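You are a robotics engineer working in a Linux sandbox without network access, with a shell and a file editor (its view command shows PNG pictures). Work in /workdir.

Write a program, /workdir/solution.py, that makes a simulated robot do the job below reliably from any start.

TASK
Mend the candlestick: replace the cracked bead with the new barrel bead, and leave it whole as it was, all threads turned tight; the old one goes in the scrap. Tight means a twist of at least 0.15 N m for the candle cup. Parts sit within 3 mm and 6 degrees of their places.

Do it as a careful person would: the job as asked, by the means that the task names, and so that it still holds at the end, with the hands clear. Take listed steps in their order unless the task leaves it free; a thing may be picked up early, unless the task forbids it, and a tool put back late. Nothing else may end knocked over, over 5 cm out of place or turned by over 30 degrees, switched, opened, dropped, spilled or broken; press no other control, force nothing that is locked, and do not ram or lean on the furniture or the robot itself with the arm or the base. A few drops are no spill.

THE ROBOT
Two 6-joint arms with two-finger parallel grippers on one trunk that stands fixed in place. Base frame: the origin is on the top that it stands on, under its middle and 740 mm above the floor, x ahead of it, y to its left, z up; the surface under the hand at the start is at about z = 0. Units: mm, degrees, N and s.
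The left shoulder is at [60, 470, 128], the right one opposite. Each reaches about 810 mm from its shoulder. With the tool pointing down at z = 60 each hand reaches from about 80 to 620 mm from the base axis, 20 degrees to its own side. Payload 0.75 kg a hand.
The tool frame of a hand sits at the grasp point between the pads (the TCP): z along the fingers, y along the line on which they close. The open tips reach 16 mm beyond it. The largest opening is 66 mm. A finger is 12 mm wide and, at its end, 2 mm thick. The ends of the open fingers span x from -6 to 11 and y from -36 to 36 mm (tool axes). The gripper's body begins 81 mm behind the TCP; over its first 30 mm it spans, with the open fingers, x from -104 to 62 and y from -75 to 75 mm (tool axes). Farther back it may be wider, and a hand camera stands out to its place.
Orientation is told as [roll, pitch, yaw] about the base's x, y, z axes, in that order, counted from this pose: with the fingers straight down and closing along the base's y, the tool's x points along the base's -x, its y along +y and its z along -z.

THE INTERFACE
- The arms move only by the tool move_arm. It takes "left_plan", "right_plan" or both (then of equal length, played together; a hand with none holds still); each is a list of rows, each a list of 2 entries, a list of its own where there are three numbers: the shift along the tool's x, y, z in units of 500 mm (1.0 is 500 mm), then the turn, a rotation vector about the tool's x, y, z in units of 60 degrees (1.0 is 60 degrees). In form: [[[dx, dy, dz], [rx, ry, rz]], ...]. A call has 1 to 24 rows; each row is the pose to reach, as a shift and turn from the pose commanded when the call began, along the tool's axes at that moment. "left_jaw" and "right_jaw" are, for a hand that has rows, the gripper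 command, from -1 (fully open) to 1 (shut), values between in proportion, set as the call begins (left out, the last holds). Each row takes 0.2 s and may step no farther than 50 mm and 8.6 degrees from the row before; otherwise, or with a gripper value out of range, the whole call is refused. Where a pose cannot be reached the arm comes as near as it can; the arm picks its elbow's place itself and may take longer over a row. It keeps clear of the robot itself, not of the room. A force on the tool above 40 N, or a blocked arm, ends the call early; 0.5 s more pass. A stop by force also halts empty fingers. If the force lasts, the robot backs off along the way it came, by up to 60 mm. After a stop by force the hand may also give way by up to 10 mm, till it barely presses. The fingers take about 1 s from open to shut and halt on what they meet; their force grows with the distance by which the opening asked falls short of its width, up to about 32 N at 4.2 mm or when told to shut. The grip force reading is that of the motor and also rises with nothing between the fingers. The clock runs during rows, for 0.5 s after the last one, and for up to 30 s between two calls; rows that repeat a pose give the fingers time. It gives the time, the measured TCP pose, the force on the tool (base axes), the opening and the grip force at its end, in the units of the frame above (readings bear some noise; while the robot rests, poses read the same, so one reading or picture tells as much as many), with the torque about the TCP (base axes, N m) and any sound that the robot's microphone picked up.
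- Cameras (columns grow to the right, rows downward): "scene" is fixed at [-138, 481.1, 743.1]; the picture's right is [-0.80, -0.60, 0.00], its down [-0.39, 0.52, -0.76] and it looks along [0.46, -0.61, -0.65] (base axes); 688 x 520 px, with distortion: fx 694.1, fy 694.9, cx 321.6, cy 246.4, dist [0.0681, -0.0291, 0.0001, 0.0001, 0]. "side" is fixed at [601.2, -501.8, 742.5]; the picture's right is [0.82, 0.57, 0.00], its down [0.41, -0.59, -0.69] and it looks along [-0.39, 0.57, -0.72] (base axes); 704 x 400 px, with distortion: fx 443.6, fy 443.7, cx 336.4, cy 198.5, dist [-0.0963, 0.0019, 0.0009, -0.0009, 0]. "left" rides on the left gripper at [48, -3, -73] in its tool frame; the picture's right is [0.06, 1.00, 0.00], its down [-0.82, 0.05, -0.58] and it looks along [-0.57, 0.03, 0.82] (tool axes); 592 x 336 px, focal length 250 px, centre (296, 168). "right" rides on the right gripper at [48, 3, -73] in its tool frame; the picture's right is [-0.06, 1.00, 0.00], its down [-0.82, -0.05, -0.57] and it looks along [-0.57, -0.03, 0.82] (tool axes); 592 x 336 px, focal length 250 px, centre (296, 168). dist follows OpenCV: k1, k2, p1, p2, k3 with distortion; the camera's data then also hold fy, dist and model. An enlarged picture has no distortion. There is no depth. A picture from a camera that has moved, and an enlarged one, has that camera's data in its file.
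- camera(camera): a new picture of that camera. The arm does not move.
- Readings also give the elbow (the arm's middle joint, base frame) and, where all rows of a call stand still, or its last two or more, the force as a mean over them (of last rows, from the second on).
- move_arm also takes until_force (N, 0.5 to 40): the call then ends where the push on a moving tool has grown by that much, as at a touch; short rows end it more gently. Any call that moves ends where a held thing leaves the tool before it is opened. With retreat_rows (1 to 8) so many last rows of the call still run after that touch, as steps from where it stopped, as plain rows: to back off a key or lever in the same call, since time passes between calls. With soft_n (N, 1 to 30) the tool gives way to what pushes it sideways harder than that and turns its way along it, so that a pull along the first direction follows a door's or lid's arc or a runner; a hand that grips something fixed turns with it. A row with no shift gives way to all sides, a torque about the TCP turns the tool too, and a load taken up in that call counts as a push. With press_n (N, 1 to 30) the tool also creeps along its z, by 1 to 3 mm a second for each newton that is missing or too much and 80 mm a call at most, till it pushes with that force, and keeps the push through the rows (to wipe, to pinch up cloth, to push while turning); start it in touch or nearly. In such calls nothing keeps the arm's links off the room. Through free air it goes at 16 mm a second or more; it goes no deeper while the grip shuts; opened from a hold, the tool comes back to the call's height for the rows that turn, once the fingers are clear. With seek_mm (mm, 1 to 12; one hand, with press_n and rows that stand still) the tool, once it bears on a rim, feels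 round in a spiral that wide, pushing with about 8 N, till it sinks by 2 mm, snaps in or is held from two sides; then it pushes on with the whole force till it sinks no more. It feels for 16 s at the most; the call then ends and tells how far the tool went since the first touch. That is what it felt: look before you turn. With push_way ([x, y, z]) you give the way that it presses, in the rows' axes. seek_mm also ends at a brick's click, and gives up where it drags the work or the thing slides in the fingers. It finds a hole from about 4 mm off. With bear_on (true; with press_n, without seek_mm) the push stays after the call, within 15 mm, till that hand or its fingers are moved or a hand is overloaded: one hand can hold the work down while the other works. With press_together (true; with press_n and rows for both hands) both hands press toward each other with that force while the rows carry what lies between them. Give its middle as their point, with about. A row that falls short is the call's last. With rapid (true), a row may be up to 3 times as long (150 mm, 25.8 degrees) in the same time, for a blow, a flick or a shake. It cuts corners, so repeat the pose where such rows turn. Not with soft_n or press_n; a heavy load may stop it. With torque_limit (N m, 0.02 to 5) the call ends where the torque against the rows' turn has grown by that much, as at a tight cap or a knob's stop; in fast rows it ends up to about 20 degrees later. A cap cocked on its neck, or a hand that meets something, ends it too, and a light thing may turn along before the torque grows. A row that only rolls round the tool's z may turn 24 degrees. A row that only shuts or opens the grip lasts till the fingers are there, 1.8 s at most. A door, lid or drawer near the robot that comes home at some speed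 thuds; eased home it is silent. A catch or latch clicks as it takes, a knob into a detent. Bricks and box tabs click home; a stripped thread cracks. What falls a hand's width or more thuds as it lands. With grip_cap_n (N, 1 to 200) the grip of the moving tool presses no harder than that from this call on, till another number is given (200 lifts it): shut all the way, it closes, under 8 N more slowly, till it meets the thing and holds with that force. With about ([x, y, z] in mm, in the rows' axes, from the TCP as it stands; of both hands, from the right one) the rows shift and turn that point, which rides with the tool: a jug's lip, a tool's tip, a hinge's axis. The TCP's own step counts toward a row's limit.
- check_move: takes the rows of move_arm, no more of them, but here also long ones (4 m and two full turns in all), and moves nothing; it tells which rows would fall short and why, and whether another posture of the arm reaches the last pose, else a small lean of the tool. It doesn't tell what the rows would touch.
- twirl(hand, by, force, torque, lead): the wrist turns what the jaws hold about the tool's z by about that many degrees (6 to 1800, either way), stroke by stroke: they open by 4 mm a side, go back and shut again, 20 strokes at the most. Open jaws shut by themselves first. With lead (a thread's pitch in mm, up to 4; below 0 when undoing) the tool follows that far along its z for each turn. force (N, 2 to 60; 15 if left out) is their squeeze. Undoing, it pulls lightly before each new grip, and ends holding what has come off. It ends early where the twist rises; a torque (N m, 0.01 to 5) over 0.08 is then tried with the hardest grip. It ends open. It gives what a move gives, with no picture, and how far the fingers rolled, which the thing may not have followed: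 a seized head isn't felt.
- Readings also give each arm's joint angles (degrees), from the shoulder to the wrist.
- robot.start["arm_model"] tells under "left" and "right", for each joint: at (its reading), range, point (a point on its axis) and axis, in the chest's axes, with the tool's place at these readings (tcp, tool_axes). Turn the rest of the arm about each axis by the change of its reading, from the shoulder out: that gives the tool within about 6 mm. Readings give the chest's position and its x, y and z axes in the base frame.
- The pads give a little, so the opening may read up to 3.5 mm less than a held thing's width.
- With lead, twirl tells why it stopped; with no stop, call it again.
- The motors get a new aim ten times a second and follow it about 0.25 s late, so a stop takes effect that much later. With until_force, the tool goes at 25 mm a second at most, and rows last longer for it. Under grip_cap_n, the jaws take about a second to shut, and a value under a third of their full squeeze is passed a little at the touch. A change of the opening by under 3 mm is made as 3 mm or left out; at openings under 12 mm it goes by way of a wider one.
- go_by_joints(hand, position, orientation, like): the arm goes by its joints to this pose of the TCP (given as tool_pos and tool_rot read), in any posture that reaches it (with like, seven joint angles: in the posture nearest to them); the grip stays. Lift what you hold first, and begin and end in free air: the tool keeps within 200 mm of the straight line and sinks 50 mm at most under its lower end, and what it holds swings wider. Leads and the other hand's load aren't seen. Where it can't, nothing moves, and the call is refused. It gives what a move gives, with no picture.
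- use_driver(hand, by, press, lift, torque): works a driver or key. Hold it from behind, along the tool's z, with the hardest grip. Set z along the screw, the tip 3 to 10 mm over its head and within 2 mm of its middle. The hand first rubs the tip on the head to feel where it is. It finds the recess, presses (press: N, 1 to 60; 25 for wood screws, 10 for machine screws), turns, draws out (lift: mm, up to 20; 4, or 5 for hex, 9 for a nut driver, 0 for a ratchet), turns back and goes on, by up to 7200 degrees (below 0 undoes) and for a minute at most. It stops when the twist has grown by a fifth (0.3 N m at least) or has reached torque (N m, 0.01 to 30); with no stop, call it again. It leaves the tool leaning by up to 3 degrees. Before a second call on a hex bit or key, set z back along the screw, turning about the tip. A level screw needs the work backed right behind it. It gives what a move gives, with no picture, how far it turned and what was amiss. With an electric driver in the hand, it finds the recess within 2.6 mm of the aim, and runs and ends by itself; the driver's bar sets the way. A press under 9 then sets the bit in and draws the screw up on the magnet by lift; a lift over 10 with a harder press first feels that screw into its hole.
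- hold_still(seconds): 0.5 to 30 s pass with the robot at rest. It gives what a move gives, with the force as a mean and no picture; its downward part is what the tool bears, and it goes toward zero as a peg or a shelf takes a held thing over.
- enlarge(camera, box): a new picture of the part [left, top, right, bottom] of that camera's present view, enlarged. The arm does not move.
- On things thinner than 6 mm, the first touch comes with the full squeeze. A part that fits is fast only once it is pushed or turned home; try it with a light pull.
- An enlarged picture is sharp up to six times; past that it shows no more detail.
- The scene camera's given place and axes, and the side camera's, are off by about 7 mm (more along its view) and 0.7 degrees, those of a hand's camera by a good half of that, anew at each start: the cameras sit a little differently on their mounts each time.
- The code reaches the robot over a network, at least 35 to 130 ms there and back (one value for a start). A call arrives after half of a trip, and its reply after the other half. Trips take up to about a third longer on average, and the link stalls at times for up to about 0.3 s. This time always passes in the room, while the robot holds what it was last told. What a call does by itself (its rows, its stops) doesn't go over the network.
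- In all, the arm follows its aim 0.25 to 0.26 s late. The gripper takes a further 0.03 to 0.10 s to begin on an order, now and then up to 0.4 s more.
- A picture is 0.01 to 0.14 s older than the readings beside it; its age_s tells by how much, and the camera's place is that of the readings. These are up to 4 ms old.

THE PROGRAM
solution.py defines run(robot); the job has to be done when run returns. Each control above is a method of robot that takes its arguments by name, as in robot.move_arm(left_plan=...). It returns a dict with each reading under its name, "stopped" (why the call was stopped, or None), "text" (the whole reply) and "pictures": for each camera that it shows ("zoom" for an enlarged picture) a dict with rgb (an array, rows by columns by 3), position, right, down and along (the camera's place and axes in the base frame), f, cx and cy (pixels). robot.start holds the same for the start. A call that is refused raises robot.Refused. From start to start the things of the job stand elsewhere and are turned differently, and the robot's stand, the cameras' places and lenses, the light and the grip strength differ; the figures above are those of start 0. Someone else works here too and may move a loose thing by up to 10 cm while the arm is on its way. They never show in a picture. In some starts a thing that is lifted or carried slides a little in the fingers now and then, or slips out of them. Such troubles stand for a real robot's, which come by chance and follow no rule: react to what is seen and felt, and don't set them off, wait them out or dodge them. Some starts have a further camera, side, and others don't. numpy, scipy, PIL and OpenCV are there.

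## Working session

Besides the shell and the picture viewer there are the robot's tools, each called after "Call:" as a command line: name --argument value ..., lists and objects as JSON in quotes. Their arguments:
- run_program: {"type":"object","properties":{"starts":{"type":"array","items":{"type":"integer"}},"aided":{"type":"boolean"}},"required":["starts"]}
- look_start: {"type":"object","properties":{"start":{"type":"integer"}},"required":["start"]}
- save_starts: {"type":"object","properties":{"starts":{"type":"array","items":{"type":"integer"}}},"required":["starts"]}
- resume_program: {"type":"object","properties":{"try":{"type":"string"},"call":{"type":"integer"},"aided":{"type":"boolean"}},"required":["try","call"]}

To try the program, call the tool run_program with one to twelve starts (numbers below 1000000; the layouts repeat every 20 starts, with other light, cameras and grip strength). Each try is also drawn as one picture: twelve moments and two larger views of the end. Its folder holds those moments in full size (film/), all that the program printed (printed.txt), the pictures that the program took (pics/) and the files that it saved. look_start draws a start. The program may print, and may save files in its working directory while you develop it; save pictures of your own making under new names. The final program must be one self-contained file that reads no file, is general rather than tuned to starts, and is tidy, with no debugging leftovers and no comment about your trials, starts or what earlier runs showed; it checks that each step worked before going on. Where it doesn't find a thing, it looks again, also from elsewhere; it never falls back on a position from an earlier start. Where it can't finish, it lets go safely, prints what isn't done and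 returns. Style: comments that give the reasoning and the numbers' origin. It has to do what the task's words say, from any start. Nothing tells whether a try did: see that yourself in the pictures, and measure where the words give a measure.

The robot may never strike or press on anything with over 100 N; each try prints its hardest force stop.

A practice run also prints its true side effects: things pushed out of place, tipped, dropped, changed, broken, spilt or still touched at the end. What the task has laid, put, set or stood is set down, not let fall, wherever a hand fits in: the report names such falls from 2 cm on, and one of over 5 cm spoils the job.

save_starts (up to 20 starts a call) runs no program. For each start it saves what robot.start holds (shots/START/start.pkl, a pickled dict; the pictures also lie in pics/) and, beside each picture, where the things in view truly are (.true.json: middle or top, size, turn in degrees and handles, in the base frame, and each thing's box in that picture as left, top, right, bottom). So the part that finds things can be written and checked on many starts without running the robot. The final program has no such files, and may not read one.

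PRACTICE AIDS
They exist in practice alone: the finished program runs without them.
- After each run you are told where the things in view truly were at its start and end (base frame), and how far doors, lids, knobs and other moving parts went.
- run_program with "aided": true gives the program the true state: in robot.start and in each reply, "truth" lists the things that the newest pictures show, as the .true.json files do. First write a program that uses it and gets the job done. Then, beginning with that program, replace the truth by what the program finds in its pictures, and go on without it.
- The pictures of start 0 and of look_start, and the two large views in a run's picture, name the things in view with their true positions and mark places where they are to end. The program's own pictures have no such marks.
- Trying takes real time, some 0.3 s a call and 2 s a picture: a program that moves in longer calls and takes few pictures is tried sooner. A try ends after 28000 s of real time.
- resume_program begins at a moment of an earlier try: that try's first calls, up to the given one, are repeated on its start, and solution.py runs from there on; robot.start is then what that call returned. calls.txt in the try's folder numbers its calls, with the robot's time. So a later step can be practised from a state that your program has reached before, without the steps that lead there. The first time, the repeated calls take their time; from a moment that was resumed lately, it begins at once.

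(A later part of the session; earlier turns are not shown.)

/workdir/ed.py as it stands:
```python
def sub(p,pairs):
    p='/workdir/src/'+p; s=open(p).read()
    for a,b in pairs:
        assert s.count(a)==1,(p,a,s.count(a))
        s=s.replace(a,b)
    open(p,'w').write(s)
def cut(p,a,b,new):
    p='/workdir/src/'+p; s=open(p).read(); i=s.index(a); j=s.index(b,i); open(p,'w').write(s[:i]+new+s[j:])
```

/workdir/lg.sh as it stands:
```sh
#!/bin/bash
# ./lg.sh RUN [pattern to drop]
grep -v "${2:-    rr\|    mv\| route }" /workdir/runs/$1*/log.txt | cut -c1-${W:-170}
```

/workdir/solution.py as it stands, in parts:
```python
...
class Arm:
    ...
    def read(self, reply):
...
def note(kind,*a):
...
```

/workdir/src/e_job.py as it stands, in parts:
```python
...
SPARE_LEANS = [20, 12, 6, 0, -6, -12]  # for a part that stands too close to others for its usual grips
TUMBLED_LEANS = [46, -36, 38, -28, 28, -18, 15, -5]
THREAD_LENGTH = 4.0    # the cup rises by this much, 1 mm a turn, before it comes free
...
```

```bash
cd /workdir; W=150 ./lg.sh 036_start57 "    rr\|    mv\| route \|  fit \[\]\|\] way " | awk '!(/  fit/ && seen[$1]++)' | head -n 40
```

```text
[288 477] ===== take stock
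[296 485]   fit [1, 2, 3, 4] ssrl ok 679/892 s34 stick [ 353.0 -143.2   -0.0] 0.0
[306 493]   fit [5, 6, 7] srl ok 258/319 s9 p pan [ 414.0 -316.9    6.0] 0.9 e[-2 -2  0] t0
[306 493] lies drip pan [ 413.5 -316.7   13.0] 0.00 0.00
[318 515]   fit [26] r ok 63/74 s3 e cup [ 407.8 -279.7    7.3] 3.3 e[-1 -3  0] t3
[318 515] lies candle cup [ 407.8 -278.5   26.0] 0.00 0.00
[318 515] ===== put on the drip pan
[318 515] plan drip pan right 15 None
[321 527]   fit [28] r ok 129/144 s7 p pan [ 415.6 -317.5    6.0] 0.0 e[ 0 -2  0] t0
[323 531] reached drip pan [ 0.5 -0.8 -0.9]
[327 537]   fit [29] r ok 138/145 s2 p pan [ 415.3 -324.2   37.4] 0.5 e[ 0 -3 -1] t0
[327 537] held drip pan [1.1 0.0 2.2] 15.29
[332 546]   fit [30, 31] lr ok 258/325 152/160 s2 stick [ 355.6 -141.9   -0.0] 0.0 e[ 1 -2  0] t0; p pan [ 355.2 -140.9  195.5] 0.2 e[ 0 -2  1] t0
[333 549] aimed drip pan [ -0.7  -0.1 180.9]
[336 551]   fit [32, 33] lr ok 297/371 139/162 s1 stick [ 355.5 -141.9   -0.0] 0.0 e[ 0 -2  0] t0; p pan [ 356.2 -142.7  168.3] 0.3 e[ 0 -2  0] t0
[336 551] entered drip pan True [  0.7  -0.8 168.3] 0.27
[337 553] seated drip pan [ 0.1 -0.0  0.7]
[341 556]   fit [34, 35] lr ok 463/548 154/175 s2 stick [ 355.4 -141.9   -0.0] 0.0 e[ 0 -2  0] t0; p pan [ 355.9 -141.9  163.2] 0.0 e[ 0 -2  0] t0
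[341 556] left drip pan True [0.5 0.1 0.2]
[341 556] ===== put on the candle cup
[341 556] plan candle cup right 0 None
[344 565]   fit [36] r ok 107/122 s4 e cup [ 407.7 -279.7    6.0] 0.0 e[-1 -2  0] t0
[348 571] reached candle cup [ 0.1 -0.1  1.1]
[351 575]   fit [37] r ok 92/110 s1 e cup [ 408.4 -279.5   37.6] 0.6 e[ 0 -2  0] t0
[351 575] held candle cup [-0.2 -0.1 12.9] 0.51
[354 581]   fit [38, 39] lr ok 276/329 67/95 s1 stick [ 355.5 -141.9   -0.0] 0.0 e[ 0 -2  0] t0; e cup [ 353.5 -141.4  195.4] 0.1 e[ 1 -2  0] t0
[357 586] aimed candle cup [ -0.2  -0.3 179.7]
[360 588]   fit [40, 41] lr ok 293/351 48/56 s2 stick [ 355.5 -141.9   -0.0] 0.0 e[ 0 -2  0] t0; e cup [ 355.3 -142.2  172.2] 1.0 e[ 1 -2  0] t0
[360 588] entered candle cup True [ -0.2  -0.2 172.2] 1.03
[360 588] seated candle cup [-0.2 -0.2  0.2]
[363 590]   fit [42, 43] lr ok 367/446 56/77 s1 stick [ 355.6 -142.0   -0.0] 0.0 e[ 1 -2  0] t0; e cup [ 355.4 -142.1  172.1] 0.4 e[ 1 -2  0] t0
[363 590] left candle cup True [-0.2 -0.0  0.1]
[363 590] ===== screw the candle cup tight
```

```bash
cd /workdir && export OMP_NUM_THREADS=1 OPENBLAS_NUM_THREADS=1 && python3 - <<'E'
from ed import *
s=open('/workdir/src/a_geom.py').read()
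if not s.startswith('"""'):
    open('/workdir/src/a_geom.py','w').write('''"""Mends the candlestick: swaps its cracked bead for the new barrel bead and screws it tight again.

The right hand unscrews the candle cup, lifts the cup, drip pan, two beads and a spacer off the rod
and sets them aside, puts the cracked bead in the scrap tray, threads the new bead and the rest back
on in their order, and tightens the cup by feel. The left hand watches the rod from the side, and
fetches or carries what the right cannot reach.

The rod has to be met within about 2 mm, while the arms' readings are off by millimetres and
degrees. So the outlines of the parts are fitted to enlarged pictures, and every fit refines one
shared belief of where the things, the hands and the cameras truly are. Each step is checked by eye
or by the grip; after a setback the robot takes stock and goes on from how things stand.

Units are mm, degrees, N and N m, in the base frame; joint angles are kept in radians.
"""
'''+s)
sub('e_job.py',[("TUMBLED_LEANS = [46, -36, 38, -28, 28, -18, 15, -5]",
"# For standing a tumbled part up. Past 46 degrees forward or 36 back, the hand's body would meet the table.\nTUMBLED_LEANS = [46, -36, 38, -28, 28, -18, 15, -5]")])
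E
cat > fin.py <<'E'
import glob,re,ast,collections
src=''.join(open(f).read() for f in sorted(glob.glob('/workdir/src/[a-e]_*.py')))
out='\n'.join(l for l in src.split('\n') if not re.match(r'\s*note\(',l))
t=ast.parse(out); assert 'note(' not in out
open('/workdir/solution.py','w').write(out)
names=collections.Counter(re.findall(r'\w+',out))
for n in ast.walk(t):
    if isinstance(n,(ast.FunctionDef,ast.ClassDef)) and names[n.name]<2 and not n.name.startswith('__'): print('unused def',n.name)
    if isinstance(n,ast.FunctionDef):
        st={x.id for x in ast.walk(n) if isinstance(x,ast.Name) and isinstance(x.ctx,ast.Store)}|{a.arg for a in n.args.args}
        ld={x.id for x in ast.walk(n) if isinstance(x,ast.Name) and isinstance(x.ctx,ast.Load)}
        for v in st-ld-{'_','self'}: print('unused',n.name,v)
for n in t.body:
    if isinstance(n,ast.Assign):
        for x in ast.walk(n.targets[0]):
            if isinstance(x,ast.Name) and names[x.id]<2: print('unused const',x.id)
st={x.attr for x in ast.walk(t) if isinstance(x,ast.Attribute) and isinstance(x.ctx,ast.Store)}
ld={x.attr for x in ast.walk(t) if isinstance(x,ast.Attribute) and isinstance(x.ctx,ast.Load)}
print('unused attrs',st-ld)
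L=out.split('\n'); print(len(L),'lines; long:',[(i+1,len(l)) for i,l in enumerate(L) if len(l)>122])
E
python3 fin.py; grep -n -i "start \|trial\|run showed\|debug" solution.py
```

```text
unused fit_fingers surprise
unused camera_pose view
unused attrs set()
2031 lines; long: [(484, 123), (847, 125), (1129, 135), (1133, 130), (1375, 125), (1516, 128), (1550, 123), (1774, 123)]
730:        model, start = robot.start['arm_model'][name], robot.start
898:        """Rows count from the commanded pose, which isn't told at the start or after a stop: sets it outright."""
1291:        for start in starts:
1801:        """Turns the open hand to the start of a stroke, centres it over the stick, and grips the cup."""
```

```bash
cd /workdir && cat fin.py && python3 fin.py && wc -l src/*.py solution.py
```

```text
import glob,re,ast,collections
src=''.join(open(f).read() for f in sorted(glob.glob('/workdir/src/[a-e]_*.py')))
out='\n'.join(l for l in src.split('\n') if not re.match(r'\s*note\(',l))
t=ast.parse(out); assert 'note(' not in out
open('/workdir/solution.py','w').write(out)
names=collections.Counter(re.findall(r'\w+',out))
for n in ast.walk(t):
    if isinstance(n,(ast.FunctionDef,ast.ClassDef)) and names[n.name]<2 and not n.name.startswith('__'): print('unused def',n.name)
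    if isinstance(n,ast.FunctionDef):
        st={x.id for x in ast.walk(n) if isinstance(x,ast.Name) and isinstance(x.ctx,ast.Store)}|{a.arg for a in n.args.args}
        ld={x.id for x in ast.walk(n) if isinstance(x,ast.Name) and isinstance(x.ctx,ast.Load)}
        for v in st-ld-{'_','self'}: print('unused',n.name,v)
for n in t.body:
    if isinstance(n,ast.Assign):
        for x in ast.walk(n.targets[0]):
            if isinstance(x,ast.Name) and names[x.id]<2: print('unused const',x.id)
st={x.attr for x in ast.walk(t) if isinstance(x,ast.Attribute) and isinstance(x.ctx,ast.Store)}
ld={x.attr for x in ast.walk(t) if isinstance(x,ast.Attribute) and isinstance(x.ctx,ast.Load)}
print('unused attrs',st-ld)
L=out.split('\n'); print(len(L),'lines; long:',[(i+1,len(l)) for i,l in enumerate(L) if len(l)>122])
unused fit_fingers surprise
unused camera_pose view
unused attrs set()
2031 lines; long: [(484, 123), (847, 125), (1129, 135), (1133, 130), (1375, 125), (1516, 128), (1550, 123), (1774, 123)]
   278 src/a_geom.py
   368 src/b_vision.py
    72 src/b_wplan.py
   292 src/c_arm.py
   407 src/d_bench.py
   102 src/dev.py
   639 src/e_job.py
    18 src/exp.py
  2030 solution.py
  4206 total
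```

```bash
cd /workdir && sed -n 1,520p solution.py
```

```text
"""Mends the candlestick: swaps its cracked bead for the new barrel bead and screws it tight again.

The right hand unscrews the candle cup, lifts the cup, drip pan, two beads and a spacer off the rod
and sets them aside, puts the cracked bead in the scrap tray, threads the new bead and the rest back
on in their order, and tightens the cup by feel. The left hand watches the rod from the side, and
fetches or carries what the right cannot reach.

The rod has to be met within about 2 mm, while the arms' readings are off by millimetres and
degrees. So the outlines of the parts are fitted to enlarged pictures, and every fit refines one
shared belief of where the things, the hands and the cameras truly are. Each step is checked by eye
or by the grip; after a setback the robot takes stock and goes on from how things stand.

Units are mm, degrees, N and N m, in the base frame; joint angles are kept in radians.
"""
import cv2
import numpy as np

UP = np.array([0.0, 0.0, 1.0])
DEG = np.pi / 180


class Trouble(Exception):
    """A step could not be done, nor put right."""


class Setback(Exception):
    """A step went wrong in a way that a fresh look and another try may put right."""


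# ---------------------------------------------------------------- geometry

def norm(v):
    return np.linalg.norm(v, axis=-1)


def unit(v):
    return v / (norm(v)[..., None] + 1e-12)


def ramp(x, zero, one):
    return np.clip((x - zero) / (one - zero), 0, 1)


def rotation(vector):
    return cv2.Rodrigues(np.asarray(vector, float))[0]


def rotvec(matrix):
    return cv2.Rodrigues(np.ascontiguousarray(matrix))[0].ravel()


def squared_up(axes):
    """The rotation nearest to three rounded axes."""
    u, _, vt = np.linalg.svd(np.array(axes, float).T)
    return u @ vt


def angle(a, b):
    return np.arccos(np.clip(unit(a) @ unit(b), -1, 1)) / DEG


def heading(v):
    return np.arctan2(v[1], v[0]) / DEG


def level(azimuth):
    return np.array([np.cos(azimuth * DEG), np.sin(azimuth * DEG), 0.0])


def tipped(tilt, azimuth):
    """Axes whose z leans by some degrees towards an azimuth."""
    return rotation(level(azimuth + 90) * tilt * DEG)


def from_rpy(roll, pitch, yaw):
    """Tool axes, as columns, from the interface's three angles."""
    return (rotation([0, 0, yaw * DEG]) @ rotation([0, pitch * DEG, 0])
            @ rotation([roll * DEG, 0, 0]) @ np.diag([-1.0, 1.0, -1.0]))


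def to_rpy(tool):
    m = tool @ np.diag([-1.0, 1.0, -1.0])
    return [np.arctan2(m[2, 1], m[2, 2]) / DEG, -np.arcsin(m[2, 0]) / DEG, np.arctan2(m[1, 0], m[0, 0]) / DEG]


def turn_between(a, b):
    """The least rotation that takes direction a to b."""
    return rotation(unit(np.cross(a, b)) * angle(a, b) * DEG)


def hand_axes(azimuth, lean):
    """Fingers down, leaning forward along an azimuth; the jaws close level."""
    return from_rpy(0, -lean, azimuth)


def turns_about(point, axes=np.eye(3)):
    """Twists (turn, shift at the origin) of unit turns about lines through a point."""
    return np.vstack([axes, np.cross(point, axes.T).T])


def shifts_along(axes=np.eye(3)):
    return np.vstack([np.zeros((3, 3)), axes])


# ---------------------------------------------------------------- the parts

def rounded(radius, end_radius, height, power):
    """Profile of a bead with flat ends: power 2 gives a ball, power 1 a barrel."""
    t = np.linspace(-1, 1, 11)
    r = (radius ** power - (radius ** power - end_radius ** power) * t * t) ** (1 / power)
    return np.c_[r, (t + 1) * height / 2]


# Every part is turned about its bore. Each is given as convex pieces: a colour
# and a profile of (radius, height above the part's underside) in mm, measured
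# from the parts' outlines in enlarged pictures.
SHAPES = {
    'foot': [('brass', [(56.1, 0), (56.1, 7.4), (50.5, 11.3), (14, 22)])],
    'green': [('green', rounded(20.2, 12.9, 32, 2))],
    'spacer': [('brass', [(11.5, 0), (13.35, 1.8), (13.35, 10.2), (11.5, 12)])],
    'barrel': [('blue', rounded(18.0, 12.6, 30, 1))],
    'orange': [('orange', rounded(17.0, 10.4, 27, 2))],
    'purple': [('purple', [(8.75, 0), (14.5, 6), (14.5, 14), (8.75, 20)])],
    'pan': [('brass', [(10, 0), (24.9, 2.9), (27.8, 5.1), (27.8, 14)])],
    'cup': [('brass', [(8.9, 0), (8.9, 11)]),
            ('brass', [(8.9, 11), (14.4, 15), (14.4, 35.7)]),
            ('brass', [(14.4, 35.7), (15.9, 38.4), (15.9, 40)])],
    'rod': [('steel', [(3, 0), (3, 175), (2, 176)])],
}
RING = np.array([level(a) for a in np.arange(0, 360, 6)])


class Piece:
    """A convex solid of revolution, set at a height on its body's axis."""

    def __init__(self, colour, profile, height):
        self.colour = colour
        self.r, self.z = (np.array(profile, float) + [0, height]).T
        self.points = (self.r[:, None, None] * RING + self.z[:, None, None] * UP).reshape(-1, 3)
        # A sparser cloud, some 8 mm apart, for keeping clear of it.
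        heights = np.linspace(self.z[0], self.z[-1], int((self.z[-1] - self.z[0]) / 7) + 2)
        self.skin = np.vstack([r * RING[::int(np.clip(75 / r, 2, 15))] + z * UP
                               for r, z in zip(np.interp(heights, self.z, self.r), heights)])

    def contains(self, local):
        radius = np.interp(local[..., 2], self.z, self.r, left=0, right=0)
        return local[..., 0] ** 2 + local[..., 1] ** 2 < radius ** 2


# ---------------------------------------------------------------- what is believed

class Belief:
    """One Gaussian over all that is unsure: the arms' and cameras' errors and the things' places."""

    def __init__(self):
        self.x, self.cov = np.zeros(0), np.zeros((0, 0))

    def add(self, sigma):
        slots = len(self.x) + np.arange(len(sigma))
        self.x = np.pad(self.x, (0, len(sigma)))
        self.cov = np.pad(self.cov, (0, len(sigma)))
        self.reset(slots, 0, sigma)
        return slots

    def reset(self, slots, value, sigma):
        self.x[slots] = value
        self.cov[slots, :] = 0
        self.cov[:, slots] = 0
        self.cov[slots, slots] = np.square(sigma)

    def widen(self, slots, sigma):
        self.cov[slots, slots] += np.square(sigma)

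    def spread(self, slots, twists):
        """Twists that belong to some slots, as columns of the whole state."""
        out = np.zeros((6, len(self.x)))
        out[:, slots] = twists
        return out


class Body:
    """A thing turned about its z axis. It rests in the room, or rides in a hand or on another body."""

    def __init__(self, belief, name, shapes):
        self.belief, self.name = belief, name
        self.slots = belief.add(np.ones(6))
        self.pieces = [Piece(colour, profile, height) for shape, height in shapes for colour, profile in SHAPES[shape]]
        self.skin = np.vstack([piece.skin for piece in self.pieces])
        self.height = max(piece.z[-1] for piece in self.pieces)
        self.radius = max(piece.r.max() for piece in self.pieces)
        self.axes, self.holder, self.known = np.eye(3), None, False

    def put(self, base, sigma, tilt, axes=np.eye(3), holder=None):
        """Starts afresh from a pose in the room; the sigmas are in mm and degrees."""
        self.set_pose(base, axes, holder)
        self.belief.reset(self.slots, self.belief.x[self.slots], np.r_[np.full(3, tilt * DEG), np.ones(3) * sigma])

    def set_pose(self, base, axes, holder):
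        middle = base + axes[:, 2] * self.height / 2
        if holder:
            origin, frame = holder.pose()
            middle, axes = frame.T @ (middle - origin), frame.T @ axes
        self.axes, self.holder, self.known = axes, holder, True
        self.belief.x[self.slots] = np.r_[0, 0, 0, middle]

    def hand_over(self, holder):
        """Changes what it rides with, keeping all that is known of its pose."""
        before = self.twists()
        self.set_pose(*self.pose(), holder)
        after = self.twists()
        own = after[:, self.slots].copy()
        after[:, self.slots] = 0
        change = np.eye(len(self.belief.x))
        change[self.slots] = np.linalg.solve(own, before - after)
        self.belief.cov = change @ self.belief.cov @ change.T

    def stand_at(self, z):
        """It has settled upright on a level."""
        self.axes = np.eye(3)
        self.belief.reset(self.slots[[0, 1, 2, 5]], [0, 0, 0, z + self.height / 2], [0.02 * DEG] * 3 + [0.05])

    def unsettle(self, sigma, tilt=0.0):
        self.belief.widen(self.slots, np.r_[np.full(3, tilt * DEG), np.ones(3) * sigma])

    def pose(self):
        """The middle of the underside and the axes, in the room."""
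        x = self.belief.x[self.slots]
        axes = rotation(x[:3]) @ self.axes
        base = x[3:] - axes[:, 2] * self.height / 2
        if self.holder:
            origin, frame = self.holder.pose()
            return origin + frame @ base, frame @ axes
        return base, axes

    def at(self, height=0.0):
        base, axes = self.pose()
        return base + height * axes[:, 2]

    def axis(self):
        return self.pose()[1][:, 2]

    def cloud(self):
        base, axes = self.pose()
        return base + self.skin @ axes.T

    def lowest(self):
        return self.cloud()[:, 2].min()

    def twists(self):
        frame = self.holder.pose()[1] if self.holder else np.eye(3)
        own = np.hstack([turns_about(self.at(self.height / 2), frame), shifts_along(frame)])
        return self.belief.spread(self.slots, own) + (self.holder.twists() if self.holder else 0)


# ---------------------------------------------------------------- the hand's shape

# Least and greatest corners, in tool axes, of the fingers' rail, the bracket,
# the wrist and the camera: the interface's spans, split up by the hand's pictures.
HAND_BOXES = np.array([[(-30, -75, -111), (34, 75, -81)], [(-104, -38, -140), (34, 38, -81)],
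                       [(-36, -42, -240), (36, 42, -111)], [(30, -22, -111), (66, 22, -62)]], float)
FINGER_TIP = 16.0


def hand_distance(points, opening, boxes=HAND_BOXES):
    """How far points (tool axes) are from the hand. Each finger is a wedge."""
    back, out = FINGER_TIP - points[..., 2], abs(points[..., 1]) - opening / 2
    distance = np.max([-back, back - 97, -out, 0.92 * (out - np.clip(2 + 0.42 * back, 2, 25)),
                       0.93 * (abs(points[..., 0] - 2.5) - np.clip(8.5 + 0.36 * back, 8.5, 28))], 0)
    for low, high in boxes:
        distance = np.minimum(distance, norm(np.maximum(np.maximum(low - points, points - high), 0)))
    return distance


def hand_corners(opening):
    boxes = [(box[i, 0], box[j, 1], box[k, 2]) for box in HAND_BOXES for i, j, k in np.ndindex(2, 2, 2)]
    fingers = [(2.5 + i * half, j * (opening / 2 + thick), z)
               for half, thick, z in ((28, 25, -38), (8.5, 2, FINGER_TIP)) for i in (-1, 1) for j in (-1, 1)]
    return np.array(boxes + fingers)


# ---------------------------------------------------------------- seeing

# Each colour's hue and half its width (degrees), and the saturations from which it begins to count
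# and counts in full. Glaze pales where it mirrors a lamp; brass must stand out from the cream table.
COLOURS = {'blue': (226, 22, 0.12, 0.42), 'green': (148, 32, 0.15, 0.4), 'orange': (23, 20, 0.2, 0.52),
           'purple': (282, 36, 0.12, 0.36), 'brass': (42, 18, 0.3, 0.46), 'red': (358, 14, 0.34, 0.5)}


def likeness(rgb, colour):
    """From 0 to 1: how well each pixel matches a colour."""
    hue, sat, val = cv2.split(cv2.cvtColor(np.ascontiguousarray(rgb, np.float32) / 255, cv2.COLOR_RGB2HSV))
    middle, width, pale, full = COLOURS[colour]
    return (ramp(np.abs((hue - middle + 180) % 360 - 180), width + 6, width - 2)
            * ramp(sat, pale, full) * ramp(val * sat, 0.04, 0.09))


class FixedCamera:
    """A camera in the room; its given pose is off by about 7 mm and 0.7 degrees."""

    def __init__(self, belief, name):
        self.belief, self.name = belief, name
        self.slots = belief.add([0.7 * DEG] * 3 + [9] * 3)

    def camera_pose(self, view):
        x = self.belief.x[self.slots]
        return view.given_place + x[3:], rotation(x[:3]) @ view.given_axes

    def camera_twists(self, view):
        return self.belief.spread(self.slots, np.hstack([turns_about(view.place), shifts_along()]))


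class View:
    """A picture without distortion, seen from where its camera is believed to be."""

    def __init__(self, picture, camera):
        self.camera, self.rgb = camera, np.asarray(picture['rgb'], np.float32)
        self.given_place = np.array(picture['position'], float)
        self.given_axes = squared_up([picture['right'], picture['down'], picture['along']])
        self.f, self.centre = picture['f'], np.array([picture['cx'], picture['cy']], float)
        self.size = np.array(self.rgb.shape[1::-1])
        if picture.get('dist') is not None:
            ideal = np.array([[self.f, 0, self.centre[0]], [0, self.f, self.centre[1]], [0, 0, 1]])
            lens = ideal.copy()
            lens[1, 1] = picture.get('fy', self.f)
            self.rgb = cv2.undistort(self.rgb, lens, np.array(picture['dist'], float), None, ideal)

    def refresh(self):
        self.place, self.axes = self.camera.camera_pose(self)
        return self

    def depth(self, points):
        return (points - self.place) @ self.axes[:, 2]

    def pixel(self, points):
        d = (points - self.place) @ self.axes
        return self.centre + self.f * d[..., :2] / np.maximum(d[..., 2:], 1.0)

    def ray(self, pixels):
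        uv = (np.asarray(pixels, float) - self.centre) / self.f
        return unit(np.concatenate([uv, np.ones_like(uv[..., :1])], -1) @ self.axes.T)

    def on_level(self, pixels, z):
        ray = self.ray(pixels)
        return self.place + ray * (z - self.place[2]) / np.minimum(ray[..., 2:], -1e-3)

    def shows(self, points, margin=3):
        uv = self.pixel(points)
        return ((uv > margin) & (uv < self.size - margin)).all(-1) & (self.depth(points) > 10)

    def sample(self, pixels, image=None):
        uv = (pixels - 0.5).astype(np.float32)
        return cv2.remap(self.rgb if image is None else image, uv[..., 0], uv[..., 1],
                         cv2.INTER_LINEAR, borderMode=cv2.BORDER_REPLICATE)

    def across(self, points, normals, steps):
        """Colours along each point's normal, smoothed along the outline."""
        line = self.pixel(points)[:, None] + normals[:, None] * steps[:, None]
        tangent = (normals[:, ::-1] * [-1, 1])[:, None]
        return sum(self.sample(line + k * tangent) for k in (-1.5, 0, 1.5)) / 3

    def pull(self, points, normals):
        """Rows that tell how far (mm) a twist of these points moves them along their normals."""
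        lean = -((self.pixel(points) - self.centre) * normals).sum(1) / self.f
        direction = np.c_[normals, lean] @ self.axes.T
        return np.c_[np.cross(points, direction), direction]


SIGHT_LINE = np.r_[np.arange(-20, 30, 2.0), np.arange(30, 220, 5.0)]


def outlines(view, bodies, arms, spacing=5):
    """Yields (body, piece, points, outward normals in the picture) of the outlines in sight."""
    poses = [body.pose() for body in bodies]
    for body, (base, axes) in zip(bodies, poses):
        for piece in body.pieces:
            cloud = base + piece.points @ axes.T
            if view.depth(cloud).min() < 10 or not view.shows(cloud[::7]).any():
                continue
            uv = view.pixel(cloud)
            hull = cv2.convexHull(uv.astype(np.float32), returnPoints=False)[:, 0]
            hull = np.r_[hull, hull[0]]
            sides = np.diff(uv[hull], axis=0)
            run = np.r_[0, np.cumsum(norm(sides) + 1e-9)]
            along = np.arange(0, run[-1], spacing)
            points = np.stack([np.interp(along, run, cloud[hull, k]) for k in range(3)], 1)
            normals = unit(sides)[np.searchsorted(run, along, 'right') - 1][:, ::-1] * [1, -1]
            normals *= np.sign(((view.pixel(points) - uv.mean(0)) * normals).sum(1))[:, None]
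            seen = view.shows(points)
            points, normals = points[seen], normals[seen]
            # A line of sight just outside the outline must not meet a piece in
            # front of it, nor one of the same colour behind it.
            line = ((points + 0.4 * normals @ view.axes[:, :2].T)[:, None]
                    + unit(view.place - points)[:, None] * SIGHT_LINE[:, None])
            seen = np.ones(len(points), bool)
            for other, (other_base, other_axes) in zip(bodies, poses):
                if norm(other_base - base) > 330:
                    continue
                local = (line - other_base) @ other_axes
                for cover in other.pieces:
                    if cover is not piece:
                        hit = cover.contains(local)
                        seen &= ~(hit if cover.colour == piece.colour else hit[:, SIGHT_LINE > -2]).any(1)
            for arm in arms:
                tcp, tool = arm.pose()
                if norm(tcp - base) < 330:
                    solid = hand_distance((line[:, SIGHT_LINE > 0] - tcp) @ tool, arm.opening + 1,
                                          HAND_BOXES[:0 if arm is view.camera else 3])
                    seen &= solid.min(1) > 0
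            if seen.sum() > 2:
                yield body, piece, points[seen], normals[seen]


def find_edges(view, points, normals, colour, reach):
    """Searches along each normal, within a reach in mm, for where a colour ends.

    Gives the distance (px), whether it was found, and whether the robot's own dull black hides the place.
    """
    px = view.f / view.depth(points).mean()
    # Glaze mirrors its surroundings at the very rim, so the colour is judged over 1.5 mm on either side.
    side, reach = int(np.clip(1.5 * px, 3, 10)), int(max(3, reach * px))
    steps = np.arange(-reach - side, reach + side + 1.0)
    rgb = view.across(points, normals, steps)
    contrast = np.pad(norm(rgb[:, 2:] - rgb[:, :-2]), ((0, 0), (1, 1)))
    inside = likeness(rgb, colour) if colour in COLOURS else -np.log(rgb.mean(2) + 8) * 1.5
    total = np.pad(np.cumsum(inside, 1), ((0, 0), (1, 0)))
    i = np.arange(side, len(steps) - side)
    drop = (total[:, i] - total[:, i - side] - total[:, i + side + 1] + total[:, i + 1]) / side
    if colour == 'steel':
        drop = np.ones_like(drop)
    best = (np.clip(drop, 0, 1) * np.sqrt(contrast[:, i]) * (1 - 0.4 * (steps[i] / reach) ** 2)).argmax(1)
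    rows, near = np.arange(len(best)), np.arange(-2, 3)
    weight = contrast[rows[:, None], i[best][:, None] + near] ** 2
    offset = steps[i[best]] + weight @ near / (weight.sum(1) + 1e-6)
    found = (drop[rows, best] > 0.35) & (contrast[rows, i[best]] > 6)
    if colour == 'dark':
        return offset, found, np.zeros_like(found)
    within = rgb[:, :len(steps) // 2 + 1]
    black = ((within.max(2) < 85) & (np.ptp(within, axis=2) < 4 + 0.14 * within.max(2))).mean(1) > 0.6
    return offset, found & ~black, black


def adjust(belief, measure, reaches):
    """Fits the belief to edges, searched over ever shorter reaches (mm).

    measure(reach) gives, for each edge, how it depends on the state, its
    offset and its noise. The covariance after the fit and the surprise (the
    squared step in sigmas) are returned; the caller takes the fit or drops it.
    """
    for reach in reaches:
        rows, offsets, noise = measure(reach)
        moved = belief.x - belief.before
        step = np.zeros(len(belief.x))
        for scale in np.geomspace(reach, reach / 4, 5):
            weight = (1 + ((offsets - rows @ step) / np.maximum(scale, noise)) ** 2) ** -2 / noise ** 2
            information = belief.information + rows.T @ (rows * weight[:, None])
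            step = np.linalg.solve(information, rows.T @ (weight * offsets) - belief.information @ moved)
        belief.x = belief.x + step
    moved = belief.x - belief.before
    return np.linalg.inv(information), moved @ belief.information @ moved


def best_shift(view, body, bodies, reach):
    """The shift in the picture (px) at which a body's colours match best."""
    scale = min(1.0, view.depth(body.at(body.height / 2)) / view.f * 1.2)
    small = cv2.resize(view.rgb, None, fx=scale, fy=scale, interpolation=cv2.INTER_AREA)
    owner = np.zeros(small.shape[:2], np.int32)
    layers = []
    for other in bodies:
        base, axes = other.pose()
        for piece in other.pieces:
            if piece.colour != 'steel':
                far = abs((view.place - base) @ axes[:, 2] - piece.z.mean()) + norm(view.place - base)
                code = list(COLOURS).index(piece.colour) + 1 if body in (other, other.holder) else -1
                layers.append((far, code, view.pixel(base + piece.points @ axes.T)))
    for _, code, uv in sorted(layers, key=lambda layer: -layer[0]):
        cv2.fillConvexPoly(owner, cv2.convexHull(np.round(uv * scale - 0.5).astype(np.int32)), code)
    pad = int(reach * scale) + 1
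    score = np.zeros((2 * pad + 1, 2 * pad + 1), np.float32)
    for code, colour in enumerate(COLOURS, 1):
        mask = (owner == code).astype(np.float32)
        if mask.sum() > 4:
            around = cv2.dilate(mask, np.ones((7, 7))) * (owner == 0)
            image = cv2.copyMakeBorder(likeness(small, colour), pad, pad, pad, pad, cv2.BORDER_CONSTANT)
            score += cv2.matchTemplate(image, (mask - 0.7 * around).astype(np.float32), cv2.TM_CCORR) / np.sqrt(mask.sum())
    steps = np.arange(-pad, pad + 1) / pad
    score *= 1 - 0.08 * np.add.outer(steps ** 2, steps ** 2)
    if score.max() <= 0:
        return np.zeros(2)
    return (np.array(np.unravel_index(score.argmax(), score.shape))[::-1] - pad) / scale


def fit(belief, views, wanted, bodies, arms, least=0.35, surprise_limit=60):
    """Fits the belief to pictures, and keeps the result only if the wanted bodies' outlines were truly met.

    Returns the least share of an outline that was met, or 0.
    """
    belief.before, belief.information = belief.x.copy(), np.linalg.inv(belief.cov)
    cov, doubt = belief.cov, 1.5
    for view in views:
        for body in wanted:
            middle = body.at(body.height / 2)[None].repeat(2, 0)
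            if not view.refresh().shows(middle, -60).all():
                continue
            rows = view.pull(middle, np.eye(2)) @ (body.twists() - view.camera.camera_twists(view))
            spread = rows @ cov @ rows.T
            sigma, px = np.sqrt(np.linalg.eigvalsh(spread)[1]), view.f / max(view.depth(middle[0]), 30)
            doubt = max(doubt, min(2 * sigma, 8))
            if sigma > 2 and body.holder not in wanted:
                shift = best_shift(view, body, bodies, min(3.5 * sigma + 2, 60) * px) / px
                gain = cov @ rows.T @ np.linalg.inv(spread + np.eye(2))
                belief.x, cov = belief.x + gain @ shift, cov - gain @ rows @ cov
    met = {}

    def measure(reach):
        found = [(np.zeros((0, len(belief.x))), np.zeros(0), np.zeros(0))]
        met.update({body: np.zeros(2) for body in wanted})
        twists = {body: body.twists() for body in bodies}
        for view in views:
            camera = view.refresh().camera.camera_twists(view)
            for body, piece, points, normals in outlines(view, bodies, arms):
```

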